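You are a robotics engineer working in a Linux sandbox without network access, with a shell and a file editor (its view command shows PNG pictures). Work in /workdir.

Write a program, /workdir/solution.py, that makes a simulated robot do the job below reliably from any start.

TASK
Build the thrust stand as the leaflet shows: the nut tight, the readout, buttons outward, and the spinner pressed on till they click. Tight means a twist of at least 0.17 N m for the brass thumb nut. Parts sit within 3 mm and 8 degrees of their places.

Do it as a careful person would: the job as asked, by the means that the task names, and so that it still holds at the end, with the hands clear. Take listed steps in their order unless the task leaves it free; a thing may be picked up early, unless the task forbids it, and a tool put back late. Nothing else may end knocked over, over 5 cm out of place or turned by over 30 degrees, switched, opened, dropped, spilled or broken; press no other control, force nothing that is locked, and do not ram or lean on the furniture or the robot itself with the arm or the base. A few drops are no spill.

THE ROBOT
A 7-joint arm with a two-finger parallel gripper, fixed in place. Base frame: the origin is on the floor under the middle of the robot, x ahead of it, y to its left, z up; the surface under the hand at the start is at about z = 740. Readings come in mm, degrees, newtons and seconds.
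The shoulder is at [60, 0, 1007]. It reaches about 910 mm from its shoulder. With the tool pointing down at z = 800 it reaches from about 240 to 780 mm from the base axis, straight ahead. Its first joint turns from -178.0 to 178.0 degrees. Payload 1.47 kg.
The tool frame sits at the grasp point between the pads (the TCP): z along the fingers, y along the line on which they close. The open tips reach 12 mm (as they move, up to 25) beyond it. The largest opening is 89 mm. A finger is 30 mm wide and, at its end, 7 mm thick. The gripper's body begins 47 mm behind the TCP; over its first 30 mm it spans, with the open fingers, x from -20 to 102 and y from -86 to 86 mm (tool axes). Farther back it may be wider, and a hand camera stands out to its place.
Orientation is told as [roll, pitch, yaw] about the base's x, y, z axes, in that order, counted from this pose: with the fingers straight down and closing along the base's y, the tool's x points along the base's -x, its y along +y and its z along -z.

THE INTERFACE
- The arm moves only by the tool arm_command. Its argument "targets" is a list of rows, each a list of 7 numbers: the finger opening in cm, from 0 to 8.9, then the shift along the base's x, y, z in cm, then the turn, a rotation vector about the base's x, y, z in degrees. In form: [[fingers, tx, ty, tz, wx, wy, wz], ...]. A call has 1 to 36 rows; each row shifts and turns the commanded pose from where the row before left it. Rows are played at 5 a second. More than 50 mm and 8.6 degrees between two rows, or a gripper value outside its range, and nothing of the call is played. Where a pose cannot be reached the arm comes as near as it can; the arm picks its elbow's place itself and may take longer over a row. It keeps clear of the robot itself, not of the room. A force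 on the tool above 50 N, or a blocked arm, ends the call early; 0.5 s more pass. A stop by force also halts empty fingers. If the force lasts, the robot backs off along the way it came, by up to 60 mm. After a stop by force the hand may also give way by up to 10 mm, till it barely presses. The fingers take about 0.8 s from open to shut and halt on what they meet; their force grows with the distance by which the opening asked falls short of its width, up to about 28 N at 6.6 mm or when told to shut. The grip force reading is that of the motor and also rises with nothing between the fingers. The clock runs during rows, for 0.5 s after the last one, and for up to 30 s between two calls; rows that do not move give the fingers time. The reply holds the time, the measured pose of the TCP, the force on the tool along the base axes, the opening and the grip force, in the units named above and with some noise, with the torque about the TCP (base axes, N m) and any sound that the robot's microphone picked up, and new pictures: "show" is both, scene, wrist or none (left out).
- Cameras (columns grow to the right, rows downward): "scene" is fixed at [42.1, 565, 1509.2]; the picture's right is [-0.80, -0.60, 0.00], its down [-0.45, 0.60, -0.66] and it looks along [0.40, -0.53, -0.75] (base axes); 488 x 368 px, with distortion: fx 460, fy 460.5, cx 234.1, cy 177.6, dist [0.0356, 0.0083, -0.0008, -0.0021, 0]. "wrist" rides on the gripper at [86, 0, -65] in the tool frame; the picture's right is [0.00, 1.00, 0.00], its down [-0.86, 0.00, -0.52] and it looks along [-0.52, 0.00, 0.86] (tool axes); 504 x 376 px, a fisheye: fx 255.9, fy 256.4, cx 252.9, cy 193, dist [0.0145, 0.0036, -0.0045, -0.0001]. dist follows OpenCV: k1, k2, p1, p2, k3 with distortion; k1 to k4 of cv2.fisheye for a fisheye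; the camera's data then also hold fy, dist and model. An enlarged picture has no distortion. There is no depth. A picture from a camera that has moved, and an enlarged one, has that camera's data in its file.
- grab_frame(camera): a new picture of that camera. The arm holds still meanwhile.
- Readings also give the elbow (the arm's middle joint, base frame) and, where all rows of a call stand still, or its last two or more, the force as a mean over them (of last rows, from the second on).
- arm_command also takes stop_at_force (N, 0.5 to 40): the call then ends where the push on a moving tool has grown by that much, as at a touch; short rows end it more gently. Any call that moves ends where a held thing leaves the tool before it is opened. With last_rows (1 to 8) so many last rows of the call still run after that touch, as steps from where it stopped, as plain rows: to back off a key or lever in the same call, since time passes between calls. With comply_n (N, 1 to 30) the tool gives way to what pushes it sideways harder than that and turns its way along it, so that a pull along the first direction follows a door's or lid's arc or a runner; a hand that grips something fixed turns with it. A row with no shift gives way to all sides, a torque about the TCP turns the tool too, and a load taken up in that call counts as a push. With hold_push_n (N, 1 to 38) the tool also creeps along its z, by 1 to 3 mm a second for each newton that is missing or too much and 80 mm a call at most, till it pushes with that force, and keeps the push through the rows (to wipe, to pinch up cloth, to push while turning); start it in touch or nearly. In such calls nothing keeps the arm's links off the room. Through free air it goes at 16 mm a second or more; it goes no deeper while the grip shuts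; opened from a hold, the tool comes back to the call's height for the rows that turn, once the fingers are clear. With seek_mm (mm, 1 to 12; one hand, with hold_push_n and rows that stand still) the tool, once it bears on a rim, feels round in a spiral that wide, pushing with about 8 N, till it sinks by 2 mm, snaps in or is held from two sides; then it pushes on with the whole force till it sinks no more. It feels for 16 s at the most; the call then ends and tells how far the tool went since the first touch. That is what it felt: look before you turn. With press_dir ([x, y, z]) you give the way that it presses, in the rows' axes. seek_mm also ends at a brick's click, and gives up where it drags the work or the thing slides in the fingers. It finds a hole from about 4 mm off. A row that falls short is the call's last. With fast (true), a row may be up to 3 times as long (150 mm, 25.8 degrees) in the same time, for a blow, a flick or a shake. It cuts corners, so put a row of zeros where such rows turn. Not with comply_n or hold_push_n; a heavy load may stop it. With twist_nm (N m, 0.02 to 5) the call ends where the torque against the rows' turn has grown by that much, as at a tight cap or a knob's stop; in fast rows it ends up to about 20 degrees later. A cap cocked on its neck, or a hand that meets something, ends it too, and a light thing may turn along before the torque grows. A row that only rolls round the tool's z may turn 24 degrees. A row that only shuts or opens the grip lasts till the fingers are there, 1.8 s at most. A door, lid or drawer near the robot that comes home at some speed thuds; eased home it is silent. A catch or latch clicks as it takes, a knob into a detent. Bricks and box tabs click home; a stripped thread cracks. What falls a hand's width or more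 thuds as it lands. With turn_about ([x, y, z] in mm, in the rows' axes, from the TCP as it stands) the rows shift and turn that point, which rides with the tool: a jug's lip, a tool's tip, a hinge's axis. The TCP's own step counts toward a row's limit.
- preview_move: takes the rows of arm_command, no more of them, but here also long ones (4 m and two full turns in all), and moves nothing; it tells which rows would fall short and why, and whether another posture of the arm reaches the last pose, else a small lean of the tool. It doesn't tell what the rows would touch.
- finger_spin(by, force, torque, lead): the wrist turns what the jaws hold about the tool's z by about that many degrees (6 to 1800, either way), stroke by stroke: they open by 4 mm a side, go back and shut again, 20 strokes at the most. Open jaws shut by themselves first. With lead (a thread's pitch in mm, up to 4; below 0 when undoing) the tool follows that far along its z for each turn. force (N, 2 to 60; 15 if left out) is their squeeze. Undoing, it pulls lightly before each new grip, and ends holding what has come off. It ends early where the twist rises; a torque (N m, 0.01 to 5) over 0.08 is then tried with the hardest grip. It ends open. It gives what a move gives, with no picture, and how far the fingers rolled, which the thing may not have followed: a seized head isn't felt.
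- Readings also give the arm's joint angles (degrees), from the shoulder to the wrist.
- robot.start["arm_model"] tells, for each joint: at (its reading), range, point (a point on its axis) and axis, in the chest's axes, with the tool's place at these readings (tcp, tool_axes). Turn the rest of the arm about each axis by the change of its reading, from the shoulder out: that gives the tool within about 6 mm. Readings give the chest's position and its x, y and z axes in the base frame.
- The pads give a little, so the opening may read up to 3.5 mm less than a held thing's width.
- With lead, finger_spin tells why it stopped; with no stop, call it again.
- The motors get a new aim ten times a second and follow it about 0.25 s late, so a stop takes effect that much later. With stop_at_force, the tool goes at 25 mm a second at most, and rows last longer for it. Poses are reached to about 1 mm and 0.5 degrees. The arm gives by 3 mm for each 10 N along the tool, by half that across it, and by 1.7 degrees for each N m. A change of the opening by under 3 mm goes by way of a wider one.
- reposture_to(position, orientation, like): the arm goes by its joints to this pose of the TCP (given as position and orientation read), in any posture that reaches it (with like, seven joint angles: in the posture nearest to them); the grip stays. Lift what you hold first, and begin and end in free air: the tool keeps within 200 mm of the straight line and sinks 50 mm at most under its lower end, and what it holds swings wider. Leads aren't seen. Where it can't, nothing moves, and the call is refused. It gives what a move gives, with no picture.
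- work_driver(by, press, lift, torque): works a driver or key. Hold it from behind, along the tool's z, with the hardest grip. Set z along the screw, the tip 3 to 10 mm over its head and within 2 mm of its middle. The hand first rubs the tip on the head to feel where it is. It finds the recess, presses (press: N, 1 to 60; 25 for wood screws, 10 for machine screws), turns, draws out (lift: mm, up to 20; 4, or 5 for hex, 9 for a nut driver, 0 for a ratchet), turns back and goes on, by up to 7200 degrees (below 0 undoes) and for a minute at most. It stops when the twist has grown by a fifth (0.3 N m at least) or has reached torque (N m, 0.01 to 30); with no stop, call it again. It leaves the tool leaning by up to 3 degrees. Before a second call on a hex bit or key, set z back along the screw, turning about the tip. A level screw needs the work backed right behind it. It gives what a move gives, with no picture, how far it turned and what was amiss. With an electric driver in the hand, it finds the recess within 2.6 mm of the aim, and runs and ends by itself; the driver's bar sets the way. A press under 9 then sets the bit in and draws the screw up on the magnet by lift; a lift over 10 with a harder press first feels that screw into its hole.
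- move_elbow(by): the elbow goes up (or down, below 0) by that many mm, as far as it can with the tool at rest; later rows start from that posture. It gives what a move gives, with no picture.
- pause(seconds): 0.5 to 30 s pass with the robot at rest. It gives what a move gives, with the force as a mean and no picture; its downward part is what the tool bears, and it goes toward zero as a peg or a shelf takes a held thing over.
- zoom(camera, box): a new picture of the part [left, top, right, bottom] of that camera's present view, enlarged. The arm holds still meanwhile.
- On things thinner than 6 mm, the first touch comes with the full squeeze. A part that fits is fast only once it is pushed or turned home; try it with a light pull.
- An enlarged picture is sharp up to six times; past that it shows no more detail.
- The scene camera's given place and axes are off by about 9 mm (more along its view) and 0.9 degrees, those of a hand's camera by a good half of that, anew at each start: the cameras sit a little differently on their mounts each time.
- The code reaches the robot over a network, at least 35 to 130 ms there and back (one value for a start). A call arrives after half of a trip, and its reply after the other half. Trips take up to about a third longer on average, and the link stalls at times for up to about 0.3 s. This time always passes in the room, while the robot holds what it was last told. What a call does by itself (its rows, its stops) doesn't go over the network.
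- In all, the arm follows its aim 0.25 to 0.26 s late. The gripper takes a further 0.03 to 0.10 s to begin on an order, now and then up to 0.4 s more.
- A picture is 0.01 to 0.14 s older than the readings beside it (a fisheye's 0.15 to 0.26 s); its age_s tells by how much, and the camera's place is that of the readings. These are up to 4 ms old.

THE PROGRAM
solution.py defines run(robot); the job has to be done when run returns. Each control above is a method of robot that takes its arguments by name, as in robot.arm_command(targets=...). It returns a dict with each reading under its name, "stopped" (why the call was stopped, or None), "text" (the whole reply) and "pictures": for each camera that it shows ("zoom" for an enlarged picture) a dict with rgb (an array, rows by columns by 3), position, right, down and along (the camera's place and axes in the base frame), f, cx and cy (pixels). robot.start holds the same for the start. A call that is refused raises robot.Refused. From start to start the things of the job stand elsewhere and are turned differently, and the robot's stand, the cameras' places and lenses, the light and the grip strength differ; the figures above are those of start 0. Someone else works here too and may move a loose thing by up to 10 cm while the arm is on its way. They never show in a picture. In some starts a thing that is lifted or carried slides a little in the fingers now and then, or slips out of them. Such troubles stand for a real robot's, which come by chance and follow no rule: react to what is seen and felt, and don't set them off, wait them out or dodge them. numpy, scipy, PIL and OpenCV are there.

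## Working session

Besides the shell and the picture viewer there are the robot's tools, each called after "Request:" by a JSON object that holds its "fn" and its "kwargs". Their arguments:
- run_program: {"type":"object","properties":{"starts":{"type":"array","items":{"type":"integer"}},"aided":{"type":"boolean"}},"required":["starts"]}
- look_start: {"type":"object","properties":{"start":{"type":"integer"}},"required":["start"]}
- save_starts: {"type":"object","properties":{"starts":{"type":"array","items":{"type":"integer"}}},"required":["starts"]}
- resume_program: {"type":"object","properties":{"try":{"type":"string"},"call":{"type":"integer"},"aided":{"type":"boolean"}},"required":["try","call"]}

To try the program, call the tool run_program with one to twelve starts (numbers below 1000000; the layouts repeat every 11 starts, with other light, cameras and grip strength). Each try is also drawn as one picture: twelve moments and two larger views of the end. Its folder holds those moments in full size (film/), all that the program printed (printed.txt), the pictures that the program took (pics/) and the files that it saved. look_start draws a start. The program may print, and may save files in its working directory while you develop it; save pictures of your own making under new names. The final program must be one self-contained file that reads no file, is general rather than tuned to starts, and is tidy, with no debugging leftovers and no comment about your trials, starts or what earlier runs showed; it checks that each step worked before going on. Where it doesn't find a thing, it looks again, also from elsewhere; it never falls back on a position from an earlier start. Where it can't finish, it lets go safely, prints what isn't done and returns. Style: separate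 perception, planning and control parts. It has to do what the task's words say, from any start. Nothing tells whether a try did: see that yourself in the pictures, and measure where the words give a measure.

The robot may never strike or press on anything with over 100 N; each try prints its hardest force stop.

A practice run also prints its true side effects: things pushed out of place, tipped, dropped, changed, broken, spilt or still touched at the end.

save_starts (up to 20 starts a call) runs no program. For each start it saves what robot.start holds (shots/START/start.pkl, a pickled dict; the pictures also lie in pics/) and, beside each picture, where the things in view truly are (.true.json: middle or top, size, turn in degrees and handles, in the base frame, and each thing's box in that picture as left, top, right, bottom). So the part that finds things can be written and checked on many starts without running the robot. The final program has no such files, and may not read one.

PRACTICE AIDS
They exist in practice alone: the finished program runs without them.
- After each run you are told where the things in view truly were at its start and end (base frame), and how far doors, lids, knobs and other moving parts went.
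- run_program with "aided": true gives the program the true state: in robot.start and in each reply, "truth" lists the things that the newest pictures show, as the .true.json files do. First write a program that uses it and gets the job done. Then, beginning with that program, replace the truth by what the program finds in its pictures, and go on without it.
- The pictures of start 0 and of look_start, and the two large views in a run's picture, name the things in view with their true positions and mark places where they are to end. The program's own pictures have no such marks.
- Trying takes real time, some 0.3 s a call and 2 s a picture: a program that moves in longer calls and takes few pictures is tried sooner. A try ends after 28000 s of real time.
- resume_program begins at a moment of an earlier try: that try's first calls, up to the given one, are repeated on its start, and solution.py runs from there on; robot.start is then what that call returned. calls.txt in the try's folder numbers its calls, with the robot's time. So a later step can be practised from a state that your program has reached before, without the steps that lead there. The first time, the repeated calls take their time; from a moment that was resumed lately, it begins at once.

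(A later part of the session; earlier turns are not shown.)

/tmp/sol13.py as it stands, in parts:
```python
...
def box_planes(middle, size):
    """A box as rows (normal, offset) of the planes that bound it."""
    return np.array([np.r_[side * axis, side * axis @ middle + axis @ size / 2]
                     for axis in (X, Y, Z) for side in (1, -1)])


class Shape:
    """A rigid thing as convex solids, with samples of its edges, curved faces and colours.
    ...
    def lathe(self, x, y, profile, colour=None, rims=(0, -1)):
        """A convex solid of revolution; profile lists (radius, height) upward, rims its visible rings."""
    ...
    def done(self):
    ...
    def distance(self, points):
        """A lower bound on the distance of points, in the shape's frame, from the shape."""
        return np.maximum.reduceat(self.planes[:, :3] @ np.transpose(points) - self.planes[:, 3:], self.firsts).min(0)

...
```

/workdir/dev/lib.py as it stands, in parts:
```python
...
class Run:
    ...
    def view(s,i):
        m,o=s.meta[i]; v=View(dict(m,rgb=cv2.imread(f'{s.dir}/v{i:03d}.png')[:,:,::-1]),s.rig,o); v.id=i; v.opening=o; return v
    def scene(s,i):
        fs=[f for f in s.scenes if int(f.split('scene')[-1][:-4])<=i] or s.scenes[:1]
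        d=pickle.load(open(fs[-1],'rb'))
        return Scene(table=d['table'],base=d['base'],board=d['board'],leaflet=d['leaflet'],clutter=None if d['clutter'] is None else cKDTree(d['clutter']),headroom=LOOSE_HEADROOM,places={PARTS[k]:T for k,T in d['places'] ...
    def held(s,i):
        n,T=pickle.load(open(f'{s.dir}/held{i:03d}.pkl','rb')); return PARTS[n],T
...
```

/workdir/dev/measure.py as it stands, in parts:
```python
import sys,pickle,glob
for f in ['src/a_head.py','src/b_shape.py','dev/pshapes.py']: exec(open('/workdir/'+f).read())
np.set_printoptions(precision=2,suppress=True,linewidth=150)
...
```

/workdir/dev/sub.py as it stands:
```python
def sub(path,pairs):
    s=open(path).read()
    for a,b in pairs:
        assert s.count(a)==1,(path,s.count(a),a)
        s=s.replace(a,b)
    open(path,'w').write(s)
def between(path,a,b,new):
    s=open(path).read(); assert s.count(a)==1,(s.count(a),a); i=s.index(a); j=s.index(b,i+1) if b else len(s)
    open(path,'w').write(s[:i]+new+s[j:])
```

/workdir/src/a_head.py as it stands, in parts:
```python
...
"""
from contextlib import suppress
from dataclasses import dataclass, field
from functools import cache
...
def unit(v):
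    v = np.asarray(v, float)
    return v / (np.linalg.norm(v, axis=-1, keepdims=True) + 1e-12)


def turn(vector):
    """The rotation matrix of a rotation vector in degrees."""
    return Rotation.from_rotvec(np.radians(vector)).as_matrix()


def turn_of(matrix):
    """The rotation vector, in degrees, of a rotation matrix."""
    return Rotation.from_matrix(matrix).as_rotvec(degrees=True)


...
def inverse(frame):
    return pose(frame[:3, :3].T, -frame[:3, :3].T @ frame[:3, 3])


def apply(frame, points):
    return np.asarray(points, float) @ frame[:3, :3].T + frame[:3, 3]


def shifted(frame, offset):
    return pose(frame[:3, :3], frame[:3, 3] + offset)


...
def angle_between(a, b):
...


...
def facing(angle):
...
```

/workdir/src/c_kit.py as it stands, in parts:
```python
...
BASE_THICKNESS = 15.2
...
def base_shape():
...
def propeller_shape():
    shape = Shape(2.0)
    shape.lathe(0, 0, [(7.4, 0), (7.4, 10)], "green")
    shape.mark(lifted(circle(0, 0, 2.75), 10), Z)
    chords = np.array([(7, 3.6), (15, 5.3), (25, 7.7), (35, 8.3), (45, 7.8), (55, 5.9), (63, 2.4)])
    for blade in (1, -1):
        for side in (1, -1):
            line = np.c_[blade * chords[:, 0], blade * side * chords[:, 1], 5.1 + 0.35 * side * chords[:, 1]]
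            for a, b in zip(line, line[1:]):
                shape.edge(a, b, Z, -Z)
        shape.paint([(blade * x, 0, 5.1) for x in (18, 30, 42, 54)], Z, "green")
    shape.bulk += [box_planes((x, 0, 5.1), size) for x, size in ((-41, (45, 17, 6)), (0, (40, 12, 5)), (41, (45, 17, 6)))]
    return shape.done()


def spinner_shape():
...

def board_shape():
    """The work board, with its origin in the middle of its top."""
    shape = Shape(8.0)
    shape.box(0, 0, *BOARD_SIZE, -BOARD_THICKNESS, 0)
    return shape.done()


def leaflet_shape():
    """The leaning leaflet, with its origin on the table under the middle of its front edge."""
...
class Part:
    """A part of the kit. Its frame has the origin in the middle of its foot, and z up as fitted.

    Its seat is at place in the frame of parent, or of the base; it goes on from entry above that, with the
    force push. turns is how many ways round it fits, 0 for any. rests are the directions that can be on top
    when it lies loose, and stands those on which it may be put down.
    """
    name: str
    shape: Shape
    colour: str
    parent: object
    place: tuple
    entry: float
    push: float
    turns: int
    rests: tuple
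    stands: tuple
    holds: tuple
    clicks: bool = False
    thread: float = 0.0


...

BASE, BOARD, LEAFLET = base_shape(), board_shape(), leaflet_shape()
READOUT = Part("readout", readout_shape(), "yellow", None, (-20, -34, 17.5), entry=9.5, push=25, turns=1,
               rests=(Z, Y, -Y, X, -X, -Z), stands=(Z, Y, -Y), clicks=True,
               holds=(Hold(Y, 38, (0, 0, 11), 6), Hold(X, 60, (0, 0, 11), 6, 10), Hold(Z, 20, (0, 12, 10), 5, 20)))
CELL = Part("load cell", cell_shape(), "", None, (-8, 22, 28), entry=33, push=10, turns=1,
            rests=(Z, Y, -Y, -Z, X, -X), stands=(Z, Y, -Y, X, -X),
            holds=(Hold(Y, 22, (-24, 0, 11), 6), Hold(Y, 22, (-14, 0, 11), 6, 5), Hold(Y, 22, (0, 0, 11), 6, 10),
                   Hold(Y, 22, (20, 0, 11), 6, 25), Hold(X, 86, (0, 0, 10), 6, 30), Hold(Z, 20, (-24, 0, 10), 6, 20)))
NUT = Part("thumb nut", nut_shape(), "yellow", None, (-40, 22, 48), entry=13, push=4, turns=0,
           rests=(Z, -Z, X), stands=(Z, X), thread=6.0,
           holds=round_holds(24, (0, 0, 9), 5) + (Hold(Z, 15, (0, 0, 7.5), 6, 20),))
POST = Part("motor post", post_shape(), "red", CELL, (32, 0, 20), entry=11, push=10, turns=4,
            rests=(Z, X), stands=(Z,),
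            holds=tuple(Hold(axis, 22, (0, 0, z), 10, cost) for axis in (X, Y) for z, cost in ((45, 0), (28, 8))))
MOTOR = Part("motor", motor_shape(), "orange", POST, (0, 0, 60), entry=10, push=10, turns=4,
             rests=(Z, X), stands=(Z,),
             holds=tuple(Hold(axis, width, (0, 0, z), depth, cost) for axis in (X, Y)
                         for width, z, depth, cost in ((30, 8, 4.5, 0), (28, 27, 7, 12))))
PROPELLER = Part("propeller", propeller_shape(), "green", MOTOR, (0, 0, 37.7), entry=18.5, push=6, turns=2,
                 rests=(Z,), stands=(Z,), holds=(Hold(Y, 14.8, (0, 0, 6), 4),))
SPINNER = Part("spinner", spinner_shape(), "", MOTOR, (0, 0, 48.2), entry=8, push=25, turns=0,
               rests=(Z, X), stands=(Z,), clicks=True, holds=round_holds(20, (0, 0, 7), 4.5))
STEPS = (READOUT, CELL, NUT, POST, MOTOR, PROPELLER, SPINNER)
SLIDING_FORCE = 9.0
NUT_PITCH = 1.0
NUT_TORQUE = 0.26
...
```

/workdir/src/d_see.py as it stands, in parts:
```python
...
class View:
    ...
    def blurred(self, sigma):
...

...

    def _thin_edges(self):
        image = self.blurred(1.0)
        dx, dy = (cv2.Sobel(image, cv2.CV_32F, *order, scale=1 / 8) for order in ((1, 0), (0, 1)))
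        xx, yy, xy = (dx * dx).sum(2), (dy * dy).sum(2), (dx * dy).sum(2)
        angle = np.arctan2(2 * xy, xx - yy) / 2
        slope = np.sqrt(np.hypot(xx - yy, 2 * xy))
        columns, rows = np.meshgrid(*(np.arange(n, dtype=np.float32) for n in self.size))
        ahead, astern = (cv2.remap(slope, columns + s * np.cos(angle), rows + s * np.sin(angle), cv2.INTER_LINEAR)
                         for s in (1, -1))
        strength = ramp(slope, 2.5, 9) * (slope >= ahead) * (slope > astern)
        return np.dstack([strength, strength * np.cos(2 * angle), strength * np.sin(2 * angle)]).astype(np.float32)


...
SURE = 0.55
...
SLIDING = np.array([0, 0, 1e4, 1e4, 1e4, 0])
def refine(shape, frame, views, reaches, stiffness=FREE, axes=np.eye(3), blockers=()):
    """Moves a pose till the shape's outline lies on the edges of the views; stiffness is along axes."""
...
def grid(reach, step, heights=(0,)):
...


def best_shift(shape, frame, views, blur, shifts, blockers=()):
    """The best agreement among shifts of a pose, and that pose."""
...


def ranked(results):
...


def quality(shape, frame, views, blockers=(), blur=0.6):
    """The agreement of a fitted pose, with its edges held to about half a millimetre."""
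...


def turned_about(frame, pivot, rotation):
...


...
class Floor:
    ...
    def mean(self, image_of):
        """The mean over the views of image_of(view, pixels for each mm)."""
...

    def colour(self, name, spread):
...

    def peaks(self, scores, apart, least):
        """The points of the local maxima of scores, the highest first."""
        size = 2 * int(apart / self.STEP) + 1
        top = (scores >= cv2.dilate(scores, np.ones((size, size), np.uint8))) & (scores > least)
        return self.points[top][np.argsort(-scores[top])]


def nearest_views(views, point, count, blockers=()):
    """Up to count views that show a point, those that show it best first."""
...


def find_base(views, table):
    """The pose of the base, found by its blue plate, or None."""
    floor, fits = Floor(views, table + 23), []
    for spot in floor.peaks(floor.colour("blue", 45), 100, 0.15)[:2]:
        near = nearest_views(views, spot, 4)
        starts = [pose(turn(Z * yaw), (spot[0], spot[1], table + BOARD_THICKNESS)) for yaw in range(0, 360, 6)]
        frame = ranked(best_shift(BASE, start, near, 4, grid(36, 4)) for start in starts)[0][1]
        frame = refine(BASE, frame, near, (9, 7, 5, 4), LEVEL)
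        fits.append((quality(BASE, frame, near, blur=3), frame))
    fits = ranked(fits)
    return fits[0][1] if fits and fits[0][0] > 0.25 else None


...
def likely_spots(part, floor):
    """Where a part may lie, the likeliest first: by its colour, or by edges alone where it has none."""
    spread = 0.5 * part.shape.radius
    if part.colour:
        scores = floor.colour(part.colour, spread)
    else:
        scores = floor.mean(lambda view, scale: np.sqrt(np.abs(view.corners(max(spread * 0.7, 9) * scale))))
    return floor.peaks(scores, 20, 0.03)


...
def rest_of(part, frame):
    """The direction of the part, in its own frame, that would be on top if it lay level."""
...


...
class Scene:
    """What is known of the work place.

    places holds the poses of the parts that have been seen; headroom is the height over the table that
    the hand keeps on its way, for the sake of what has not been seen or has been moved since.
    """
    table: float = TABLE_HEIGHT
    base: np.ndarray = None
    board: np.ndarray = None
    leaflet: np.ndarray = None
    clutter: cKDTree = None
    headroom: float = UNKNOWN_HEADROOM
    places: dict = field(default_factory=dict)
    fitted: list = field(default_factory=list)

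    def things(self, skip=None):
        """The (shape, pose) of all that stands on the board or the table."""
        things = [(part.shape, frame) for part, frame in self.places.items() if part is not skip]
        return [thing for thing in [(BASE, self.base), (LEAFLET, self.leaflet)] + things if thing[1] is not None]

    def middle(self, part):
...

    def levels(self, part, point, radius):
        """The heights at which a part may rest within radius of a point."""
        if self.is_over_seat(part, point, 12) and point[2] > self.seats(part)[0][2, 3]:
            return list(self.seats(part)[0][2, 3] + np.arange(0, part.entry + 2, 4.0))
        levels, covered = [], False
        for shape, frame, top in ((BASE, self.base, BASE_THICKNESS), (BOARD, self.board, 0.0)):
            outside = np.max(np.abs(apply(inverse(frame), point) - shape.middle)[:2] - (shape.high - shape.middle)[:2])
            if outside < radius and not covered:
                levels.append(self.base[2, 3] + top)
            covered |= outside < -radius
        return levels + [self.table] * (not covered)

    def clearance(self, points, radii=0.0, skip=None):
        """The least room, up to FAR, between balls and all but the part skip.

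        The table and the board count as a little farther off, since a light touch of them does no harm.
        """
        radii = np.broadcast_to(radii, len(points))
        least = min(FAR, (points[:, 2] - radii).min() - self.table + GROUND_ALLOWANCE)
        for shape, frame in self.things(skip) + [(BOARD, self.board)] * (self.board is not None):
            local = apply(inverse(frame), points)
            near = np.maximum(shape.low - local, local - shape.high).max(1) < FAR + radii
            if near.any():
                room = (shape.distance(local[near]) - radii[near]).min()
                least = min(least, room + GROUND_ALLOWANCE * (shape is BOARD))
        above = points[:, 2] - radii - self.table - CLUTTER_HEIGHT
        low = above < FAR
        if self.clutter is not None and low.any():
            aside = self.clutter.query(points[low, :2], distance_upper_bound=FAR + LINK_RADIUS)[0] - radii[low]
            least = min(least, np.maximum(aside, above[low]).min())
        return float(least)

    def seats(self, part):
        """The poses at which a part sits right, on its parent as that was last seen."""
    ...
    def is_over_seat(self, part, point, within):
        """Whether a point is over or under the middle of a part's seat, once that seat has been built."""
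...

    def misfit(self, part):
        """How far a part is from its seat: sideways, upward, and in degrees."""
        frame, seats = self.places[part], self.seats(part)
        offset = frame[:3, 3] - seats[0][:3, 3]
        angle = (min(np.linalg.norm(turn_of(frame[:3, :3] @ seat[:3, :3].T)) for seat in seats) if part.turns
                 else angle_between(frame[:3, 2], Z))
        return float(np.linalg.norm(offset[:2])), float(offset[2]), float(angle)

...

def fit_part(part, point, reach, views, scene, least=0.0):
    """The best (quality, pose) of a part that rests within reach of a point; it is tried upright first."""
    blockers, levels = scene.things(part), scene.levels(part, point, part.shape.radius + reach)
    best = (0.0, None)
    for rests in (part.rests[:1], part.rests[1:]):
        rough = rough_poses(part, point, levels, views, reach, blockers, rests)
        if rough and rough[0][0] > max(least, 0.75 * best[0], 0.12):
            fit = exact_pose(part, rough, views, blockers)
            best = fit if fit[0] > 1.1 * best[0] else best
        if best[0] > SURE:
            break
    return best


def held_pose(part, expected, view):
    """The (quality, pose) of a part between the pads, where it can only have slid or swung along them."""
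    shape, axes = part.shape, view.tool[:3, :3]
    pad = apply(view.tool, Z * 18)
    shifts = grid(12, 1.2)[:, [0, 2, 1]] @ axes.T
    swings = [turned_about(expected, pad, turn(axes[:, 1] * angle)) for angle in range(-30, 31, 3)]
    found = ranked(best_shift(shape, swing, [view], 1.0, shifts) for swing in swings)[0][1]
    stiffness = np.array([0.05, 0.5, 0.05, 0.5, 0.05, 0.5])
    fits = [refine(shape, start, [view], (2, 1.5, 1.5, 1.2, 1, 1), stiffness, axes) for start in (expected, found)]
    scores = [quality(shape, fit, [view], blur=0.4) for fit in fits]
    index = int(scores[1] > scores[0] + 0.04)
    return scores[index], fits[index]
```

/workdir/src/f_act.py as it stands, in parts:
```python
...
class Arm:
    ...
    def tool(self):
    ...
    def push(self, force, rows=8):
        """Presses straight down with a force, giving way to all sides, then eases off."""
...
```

```bash
cd /workdir; cp -r src /workdir/dev/src_015; cat > /tmp/e.py <<'E'
exec(open('/workdir/dev/sub.py').read())
sub('src/a_head.py',[("from contextlib import suppress\n","from collections import Counter\nfrom contextlib import suppress\n")])
sub('src/c_kit.py',[
('''    shape.bulk += [box_planes((x, 0, 5.1), size) for x, size in ((-41, (45, 17, 6)), (0, (40, 12, 5)), (41, (45, 17, 6)))]
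''','''    shape.bulk += [box_planes((x, 0, 5.1), (45, 17, 6)) for x in (-41, 41)] + [box_planes((0, 0, 5.1), (40, 12, 5))]
'''),
('''def board_shape():''','''def peg_shape():
    """The peg that holds the propeller ready, with its origin under the propeller's hub."""
    shape = Shape(2.0)
    shape.lathe(0, 0, [(4.5, -4), (4.5, 0)])
    shape.lathe(0, 0, [(2, 0), (2, 10)])
    return shape.done()


def board_shape():'''),
('''    Its seat is at place in the frame of parent, or of the base; it goes on from entry above that, with the
    force push. turns is how many ways round it fits, 0 for any. rests are the directions that can be on top
    when it lies loose, and stands those on which it may be put down.
    """''','''    Its seat is at place in the frame of parent, or of the base. It goes on from entry above that and slides
    down to snug above it; from there it is pressed or screwed home, as fixing says. turns is how many ways
    round it fits, 0 for any. rests are the directions that can be on top when it lies loose, and stands those
    on which it may be put down.
    """'''),
('''    push: float
''',''),
('''    clicks: bool = False
    thread: float = 0.0
''','''    fixing: str = ""
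    snug: float = 0.0
'''),
('BASE, BOARD, LEAFLET = base_shape(), board_shape(), leaflet_shape()','BASE, PEG, BOARD, LEAFLET = base_shape(), peg_shape(), board_shape(), leaflet_shape()'),
('entry=9.5, push=25, ','entry=9.5, '),('stands=(Z, Y, -Y), clicks=True,','stands=(Z, Y, -Y), fixing="click", snug=5.0,'),
('entry=33, push=10, ','entry=33, '),('entry=13, push=4, ','entry=13, '),('thread=6.0','fixing="screw", snug=6.0'),
('entry=11, push=10, ','entry=11, '),('entry=10, push=10, ','entry=10, '),('entry=18.5, push=6, ','entry=18.5, '),
('spinner_shape(), "", MOTOR, (0, 0, 48.2), entry=8, push=25, ','spinner_shape(), "white", MOTOR, (0, 0, 48.2), entry=8, '),
('stands=(Z,), clicks=True,','stands=(Z,), fixing="click", snug=1.0,'),
('SLIDING_FORCE = 9.0\n','BEARS_ON = {NUT: CELL, PROPELLER: MOTOR, SPINNER: PROPELLER}\nBLADE_GRIP, BLADE_WIDTH = 37.0, 16.5\nSLIDING_FORCE = 9.0\nCLICK_FORCE = 27.0\n'),
])
sub('src/d_see.py',[
('''    def _thin_edges(self):''','''    def bumps(self, radius):
        """How much whiter a round spot of about radius pixels is than what lies around it on every side."""
        disc = cv2.getStructuringElement(cv2.MORPH_ELLIPSE, (2 * round(0.4 * radius) + 1,) * 2)
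        body, reach = cv2.morphologyEx(self.blurred(0.7).min(2), cv2.MORPH_OPEN, disc), round(1.7 * radius)
        ends = [np.round(reach * (1 + facing(angle)[:2])).astype(int).tolist() for angle in range(0, 360, 45)]
        spokes = [cv2.line(np.zeros((2 * reach + 1,) * 2, np.uint8), (reach, reach), end, 1) for end in ends]
        around = np.max([cv2.erode(body, spoke) for spoke in spokes], 0)
        return cv2.GaussianBlur(np.sqrt((body - around) / (body + 20)), (0, 0), 0.5 * radius)

    def _thin_edges(self):'''),
('''        """The points of the local maxima of scores, the highest first."""''','''        """The (score, point) of the local maxima of scores, the highest first."""'''),
('''        return self.points[top][np.argsort(-scores[top])]''','''        return ranked(zip(scores[top], self.points[top]))'''),
('''    for spot in floor.peaks(floor.colour("blue", 45)''','''    for _, spot in floor.peaks(floor.colour("blue", 45)'''),
('''    """Where a part may lie, the likeliest first: by its colour, or by edges alone where it has none."""
    spread = 0.5 * part.shape.radius
    if part.colour:
''','''    """The (score, point) where a part may lie, the likeliest first: by its colour, else by edges alone."""
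    spread = 0.5 * part.shape.radius
    if part.colour == "white":
        scores = floor.mean(lambda view, scale: view.bumps(part.shape.high[0] * scale))
    elif part.colour:
'''),
('''    leaflet: np.ndarray = None
    clutter''','''    leaflet: np.ndarray = None
    peg: np.ndarray = None
    clutter'''),
('''        things = [(part.shape, frame) for part, frame in self.places.items() if part is not skip]
        return [thing for thing in [(BASE, self.base), (LEAFLET, self.leaflet)] + things if thing[1] is not None]
''','''        things = [(BASE, self.base), (LEAFLET, self.leaflet), (PEG, self.peg)]
        things += [(part.shape, frame) for part, frame in self.places.items() if part is not skip]
        return [thing for thing in things if thing[1] is not None]
'''),
])
between('src/d_see.py','    def levels(self','    def clearance(self','''    def levels(self, part, point, radius):
        """The heights at which a part may rest within radius of a point."""
        if self.is_over_seat(part, point, 12) and point[2] > self.seats(part)[0][2, 3]:
            return list(self.seats(part)[0][2, 3] + np.arange(0, part.entry + 2, 4.0))
        decks = [(other.shape, self.places[other], 20.0) for other in (CELL, READOUT) if other in self.fitted]
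        levels, covered = [], False
        for shape, frame, top in decks + [(BASE, self.base, BASE_THICKNESS), (BOARD, self.board, 0.0)]:
            outside = np.max(np.abs(apply(inverse(frame), point) - shape.middle)[:2] - (shape.high - shape.middle)[:2])
            if outside < radius and not covered:
                levels.append(frame[2, 3] + top)
            covered |= outside < -radius
        return levels + [self.table] * (not covered)

    def over_ground(self, part, frame):
        """How far a part's lowest point is over the nearest level on which it may rest."""
        lowest = apply(frame, part.shape.points)[:, 2].min()
        levels = self.levels(part, apply(frame, part.shape.middle), part.shape.radius)
        return min((lowest - level for level in levels), key=abs)

''')
between('src/d_see.py','    def misfit(self','def fit_part(','''    def nearest_seat(self, part, frame):
        return min(self.seats(part), key=lambda seat: angle_between(seat[:3, 0], frame[:3, 0]))

    def misfit(self, part):
        """How far a part is from its seat: sideways, upward, in degrees of tilt and in degrees of twist."""
        frame = self.places[part]
        seat = self.nearest_seat(part, frame)
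        offset, twist = (frame - seat)[:3, 3], angle_between(frame[:3, 0], seat[:3, 0]) * (part.turns > 0)
        return float(np.linalg.norm(offset[:2])), float(offset[2]), angle_between(frame[:3, 2], Z), twist

    def is_taken(self, point, part):
        """Whether a known thing that could be mistaken for a part stands at a point."""
        if self.clutter is not None and self.clutter.query(point[:2])[0] < 10:
            return True
        unlike = [other.shape for other in self.fitted if part.colour and other.colour != part.colour]
        return any(shape.distance(apply(inverse(frame), [point - 8 * Z]))[0] < 6
                   for shape, frame in self.things(part) if shape is not BASE and shape not in unlike)


def sight_part(part, floor, scene, tried=()):
    """The (merit, pose) of the best match for a part in wide views, away from the points tried."""
    blockers = scene.things(part)
    spots = [(score, spot) for score, spot in likely_spots(part, floor)
             if not scene.is_taken(spot, part) and all(np.linalg.norm((spot - point)[:2]) > 25 for point in tried)]
    best = (0.0, None)
    for score, spot in spots[:4 if part.colour else 8]:
        views, trust = nearest_views(floor.views, spot, 3, blockers), (score / spots[0][0]) ** 0.5 if part.colour else 1
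        fit = fit_part(part, spot, 10 + 0.25 * part.shape.radius, views, scene, 0.75 * best[0] / trust)
        best = ranked([best, (trust * fit[0], fit[1])])[0]
        if best[0] > SURE:
            break
    return best


''')
between('src/d_see.py','def held_pose(','','''def grounded(part, frame, views, scene):
    """The pose of a loose part, set exactly on the level that it stands on."""
    gap = scene.over_ground(part, frame)
    if abs(gap) > 2.5 or angle_between(frame[:3, :3] @ rest_of(part, frame), Z) > 0.5:
        return frame
    return refine(part.shape, shifted(frame, -gap * Z), views, (1.3, 0.8, 0.8), SLIDING, blockers=scene.things(part))


def held_poses(part, expected, view):
    """Two (quality, pose) fits of a part between the pads: if it has only sagged, and if it has slid anywhere."""
    shape, across = part.shape, view.tool[:3, 1]
    ahead = unit(np.cross(across, Z))
    axes, pad = np.c_[ahead, across, np.cross(ahead, across)], apply(view.tool, Z * 18)
    swings = [turned_about(expected, pad, turn(across * angle)) for angle in range(-36, 37, 3)]
    searches = ((8.0, [expected], np.outer(np.arange(-6, 2.1, 0.5), Z)), (0.05, swings, grid(18, 1.2)[:, [0, 2, 1]]))
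    fits = []
    for stiffness, starts, shifts in searches:
        start = ranked(best_shift(shape, start, [view], 1.0, shifts @ axes.T) for start in starts)[0][1]
        fit = refine(shape, start, [view], (2, 1.5, 1.5, 1.2, 1, 1), np.r_[stiffness, 0.5, 0.05, 0.5, 0.1, 0.5], axes)
        fits.append((quality(shape, fit, [view]), fit))
    return fits


''')
E
python3 /tmp/e.py; cat > /tmp/a.py <<'E'
exec(open('/workdir/dev/lib.py').read())
for run in ('013_start0','015_start1','015_start2','015_start3','015_start4'):
    R=Run(run)
    for f in sorted(glob.glob(R.dir+'/held*.pkl')):
        i=int(f[-7:-4]); v=R.view(i); p,T=R.held(i); t=time.time(); d=inverse(v.tool)
        fits=held_poses(p,T,v); s=f'{run[-1]} {i} {p.name[:9]:9s} {quality(p.shape,T,[v]):.2f}'
        for q,F in fits:
            a=apply(d@F,p.shape.middle)-apply(d@T,p.shape.middle); r=turn_of((d@F@inverse(d@T))[:3,:3])
            s+=f' | {q:.2f} {a[0]:5.1f}{a[1]:5.1f}{a[2]:5.1f}  r{r[0]:5.1f}{r[1]:6.1f}{r[2]:5.1f}'
        print(s,round(time.time()-t,1))
E
OMP_NUM_THREADS=1 python3 /tmp/a.py
```

```text
0 77 readout   0.73 | 0.81   0.1  0.2  0.1  r -0.1  -0.1  0.6 | 0.81   0.3  0.2  0.0  r -0.1  -0.0  0.6 0.5
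0 108 load cell 0.54 | 0.65  -0.1  0.0  0.7  r  0.1   1.7  0.3 | 0.65  -0.6 -0.0  1.1  r  0.1   1.5  0.3 0.4
0 141 thumb nut 0.38 | 0.59  -0.0  0.3 -0.7  r  0.2   0.3 -0.0 | 0.61  -1.2  0.2  0.3  r  0.3  -0.4  0.0 0.4
0 190 motor pos 0.55 | 0.57   0.0  0.2  0.1  r -0.1   0.0  0.1 | 0.44 -13.9  0.0 -3.9  r -0.1  27.3  0.1 0.3
0 219 motor     0.51 | 0.55  -0.0  0.1  0.4  r -0.1   1.7  0.1 | 0.56  -0.7  0.1  1.1  r -0.1   2.3  0.1 0.4
0 240 motor     0.54 | 0.58  -0.0  0.1  0.4  r -0.1   1.7  0.1 | 0.59  -0.7  0.1  1.0  r -0.1   2.3  0.1 0.4
0 251 motor     0.52 | 0.55  -0.0  0.1  0.4  r -0.1   1.7  0.1 | 0.57  -0.7  0.1  1.1  r -0.1   2.3  0.1 0.4
0 271 motor     0.53 | 0.56  -0.0  0.2  0.4  r -0.2   1.6  0.1 | 0.57  -0.7  0.1  1.1  r -0.1   2.3  0.1 0.4
0 273 motor     0.50 | 0.54  -0.0  0.1  0.4  r -0.1   1.6  0.1 | 0.57  -0.9  0.1  1.2  r -0.1   2.5  0.1 0.4
0 317 motor     0.57 | 0.58  -0.0  0.2  0.2  r -0.1  -0.5  0.2 | 0.59   0.1  0.2  0.2  r -0.1  -0.7  0.2 0.4
0 348 propeller 0.52 | 0.56  -0.0 -0.1 -0.6  r -0.0   0.2 -0.3 | 0.56  -0.7 -0.1  0.0  r -0.1  -0.0 -0.3 0.3
0 411 spinner   0.20 | 0.59  -0.1 -0.2 -1.9  r  0.0  -0.5  0.0 | 0.60  -2.2 -0.2 -0.3  r -0.1   0.3  0.0 0.4
1 47 readout   0.58 | 0.70   0.1 -0.3  0.1  r -0.8  -0.5 -0.3 | 0.70   0.2 -0.3 -0.0  r -0.8  -0.4 -0.3 0.4
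1 74 load cell 0.50 | 0.62  -0.1 -0.4 -0.7  r -0.1  -0.2  0.1 | 0.63  -0.4 -0.4 -0.4  r -0.2  -0.4  0.1 0.4
1 96 thumb nut 0.50 | 0.54  -0.0 -0.2  0.1  r  0.1   0.9 -0.0 | 0.55  -0.6 -0.2  0.6  r  0.0   1.2 -0.0 0.3
1 114 thumb nut 0.58 | 0.61  -0.0 -0.3  0.3  r -0.1  -0.2 -0.0 | 0.62  -0.9 -0.2  1.1  r -0.1  -0.7 -0.0 0.4
1 147 motor pos 0.43 | 0.58   0.1 -0.2 -1.0  r -0.4  -0.3 -0.0 | 0.59  -0.7 -0.2 -0.2  r -0.5   0.2 -0.1 0.3
1 165 motor pos 0.44 | 0.61  -0.0 -0.3 -1.1  r  0.5  -0.1 -0.1 | 0.47 -10.4  0.2-10.2  r  0.4  26.8 -0.1 0.3
1 191 motor     0.08 | 0.11  -0.0 -0.3  5.5  r -0.1  -0.4 -0.0 | 0.25   9.4 -0.3 21.0  r -0.4 -32.0 -0.0 0.4
1 217 motor     0.52 | 0.57   0.0 -0.0  0.3  r -1.0  -0.3  0.7 | 0.58   0.2 -0.0  0.2  r -1.0  -0.3  0.7 0.4
2 105 readout   0.80 | 0.81   0.1 -0.0 -0.2  r -0.2  -0.2 -0.0 | 0.81   0.3 -0.0 -0.4  r -0.3  -0.0 -0.0 0.4
2 132 load cell 0.60 | 0.61   0.0  0.1 -0.0  r  0.2  -0.3 -0.1 | 0.61   0.2  0.1 -0.1  r  0.2  -0.2 -0.1 0.4
2 154 thumb nut 0.54 | 0.56  -0.0  0.0 -0.2  r -0.1  -0.0  0.0 | 0.65   2.4  0.2 -4.0  r  0.1 -37.0  0.0 0.4
2 186 motor pos 0.56 | 0.67   0.2 -0.0  0.7  r -0.3  -0.3 -0.1 | 0.67   0.4 -0.0  0.5  r -0.3  -0.2 -0.0 0.3
2 188 motor pos 0.53 | 0.64   1.3  0.0 -0.3  r -0.1   0.3 -0.1 | 0.66   0.3 -0.0  0.8  r -0.1  -0.1 -0.2 0.3
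2 208 motor pos 0.52 | 0.58   0.0  0.0 -0.3  r -0.6   0.0  0.1 | 0.44  -5.1  0.2 13.5  r -0.3  35.5  0.1 0.3
2 232 motor     0.55 | 0.51  -0.0 -0.1  0.2  r -0.1  -0.3 -0.0 | 0.52   0.2 -0.1 -0.0  r -0.1  -0.4 -0.0 0.4
2 254 propeller 0.54 | 0.54  -0.0  0.0 -0.6  r -0.1   0.4  0.0 | 0.54  -0.2  0.0 -0.5  r -0.2   0.4 -0.0 0.3
3 47 readout   0.74 | 0.77  -0.1  0.1 -0.3  r -0.2  -0.0 -0.2 | 0.77  -0.2  0.1 -0.3  r -0.2  -0.1 -0.2 0.4
3 111 load cell 0.58 | 0.60  -0.0  0.1 -0.3  r  0.1  -0.1 -0.0 | 0.60  -0.2  0.1 -0.2  r  0.0  -0.2 -0.0 0.4
3 135 thumb nut 0.12 | 0.57  -0.0  0.2  2.3  r -0.0   0.3  0.0 | 0.61   0.5  0.1  1.1  r  0.0 -36.6  0.0 0.4
3 196 motor pos 0.63 | 0.65  -0.5  0.1  0.1  r  0.2   0.1 -0.1 | 0.57  -0.1 -0.2  3.2  r  0.2   5.4  0.4 0.4
3 225 motor     0.59 | 0.59   0.0  0.1  0.3  r  0.1  -0.5 -0.1 | 0.59  -0.0  0.1  0.4  r  0.1  -0.5 -0.1 0.4
3 249 propeller 0.14 | 0.22  -0.0  0.3 -1.2  r -0.0   0.2  0.4 | 0.26 -20.5  0.2 15.3  r -0.2 -36.1  1.1 0.4
3 250 propeller 0.29 | 0.29  -0.0 -0.1 -0.0  r  0.2  -0.5  0.2 | 0.29   0.0  0.1 -0.6  r  0.0  -3.8  0.2 0.3
3 271 spinner   0.37 | 0.47  -0.0  0.4 -0.6  r  0.1  -0.9  0.0 | 0.56 -14.1  0.0 15.8  r -0.1 -36.5 -0.0 0.4
3 280 spinner   0.51 | 0.50   0.0 -0.2  0.0  r  0.1  -0.0  0.0 | 0.52 -12.5 -0.2 15.4  r -0.0 -36.7  0.0 0.4
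3 289 spinner   0.50 | 0.50   0.0 -0.2  0.1  r  0.0  -0.1 -0.0 | 0.54 -12.6 -0.2 15.6  r -0.0 -36.7 -0.0 0.4
3 298 spinner   0.50 | 0.49   0.0 -0.2  0.1  r  0.0  -0.2 -0.0 | 0.55 -12.3 -0.2 15.4  r -0.0 -37.1 -0.0 0.4
3 300 spinner   0.63 | 0.63   0.1 -0.2 -0.2  r  0.1   0.4  0.0 | 0.63   0.5 -0.2 -0.6  r  0.1  -0.2  0.0 0.4
3 319 spinner   0.04 | 0.06  -0.0 -0.2  4.7  r -0.0  -0.0 -0.0 | 0.75  18.2  0.1  0.6  r -0.1 -35.9 -0.0 0.4
3 328 spinner   0.59 | 0.58   1.5 -0.1 -2.4  r  0.0   0.4  0.0 | 0.69   4.2 -0.3 -2.3  r  0.3   9.5  0.2 0.4
3 337 spinner   0.73 | 0.77  -0.9 -0.1  1.8  r  0.2  -3.1  0.1 | 0.77  -2.2 -0.1  3.5  r -0.1  -2.0 -0.0 0.4
4 51 readout   0.44 | 0.67  -0.1  0.2 -1.2  r -0.1   0.1  0.1 | 0.67  -0.2  0.2 -1.1  r -0.1   0.0  0.1 0.4
4 79 load cell 0.34 | 0.40   0.2  0.2  0.2  r  0.1  -0.4  0.3 | 0.29 -18.8  0.6  8.2  r -0.1  27.8 -0.9 0.4
4 88 load cell 0.37 | 0.41   0.2  0.2 -0.4  r -0.1   0.2  0.4 | 0.16  -9.3  0.6  7.4  r -0.0  26.3 -0.3 0.4
4 113 thumb nut 0.57 | 0.63  -0.0  0.2 -0.2  r  0.2  -0.2  0.0 | 0.63  -0.5  0.2  0.2  r  0.2  -0.5  0.0 0.4
4 155 motor pos 0.46 | 0.57  -0.0  0.1 -1.0  r  0.2  -0.1 -0.1 | 0.58  -0.6  0.2 -0.2  r  0.2   0.2 -0.1 0.3
4 178 motor     0.53 | 0.52   0.0  0.2  0.2  r  0.1  -0.2  0.1 | 0.52   0.7  0.2 -0.5  r  0.1  -0.7  0.1 0.4
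4 200 propeller 0.43 | 0.45   0.0  0.0 -0.5  r -0.2   0.2  0.1 | 0.45   0.1  0.0 -0.6  r -0.1   0.2  0.1 0.4
4 222 spinner   0.43 | 0.39  -0.1  0.2 -0.7  r  0.0  -0.6  0.0 | 0.47   2.4  0.2 -1.4  r  0.1  20.6 -0.0 0.4
```

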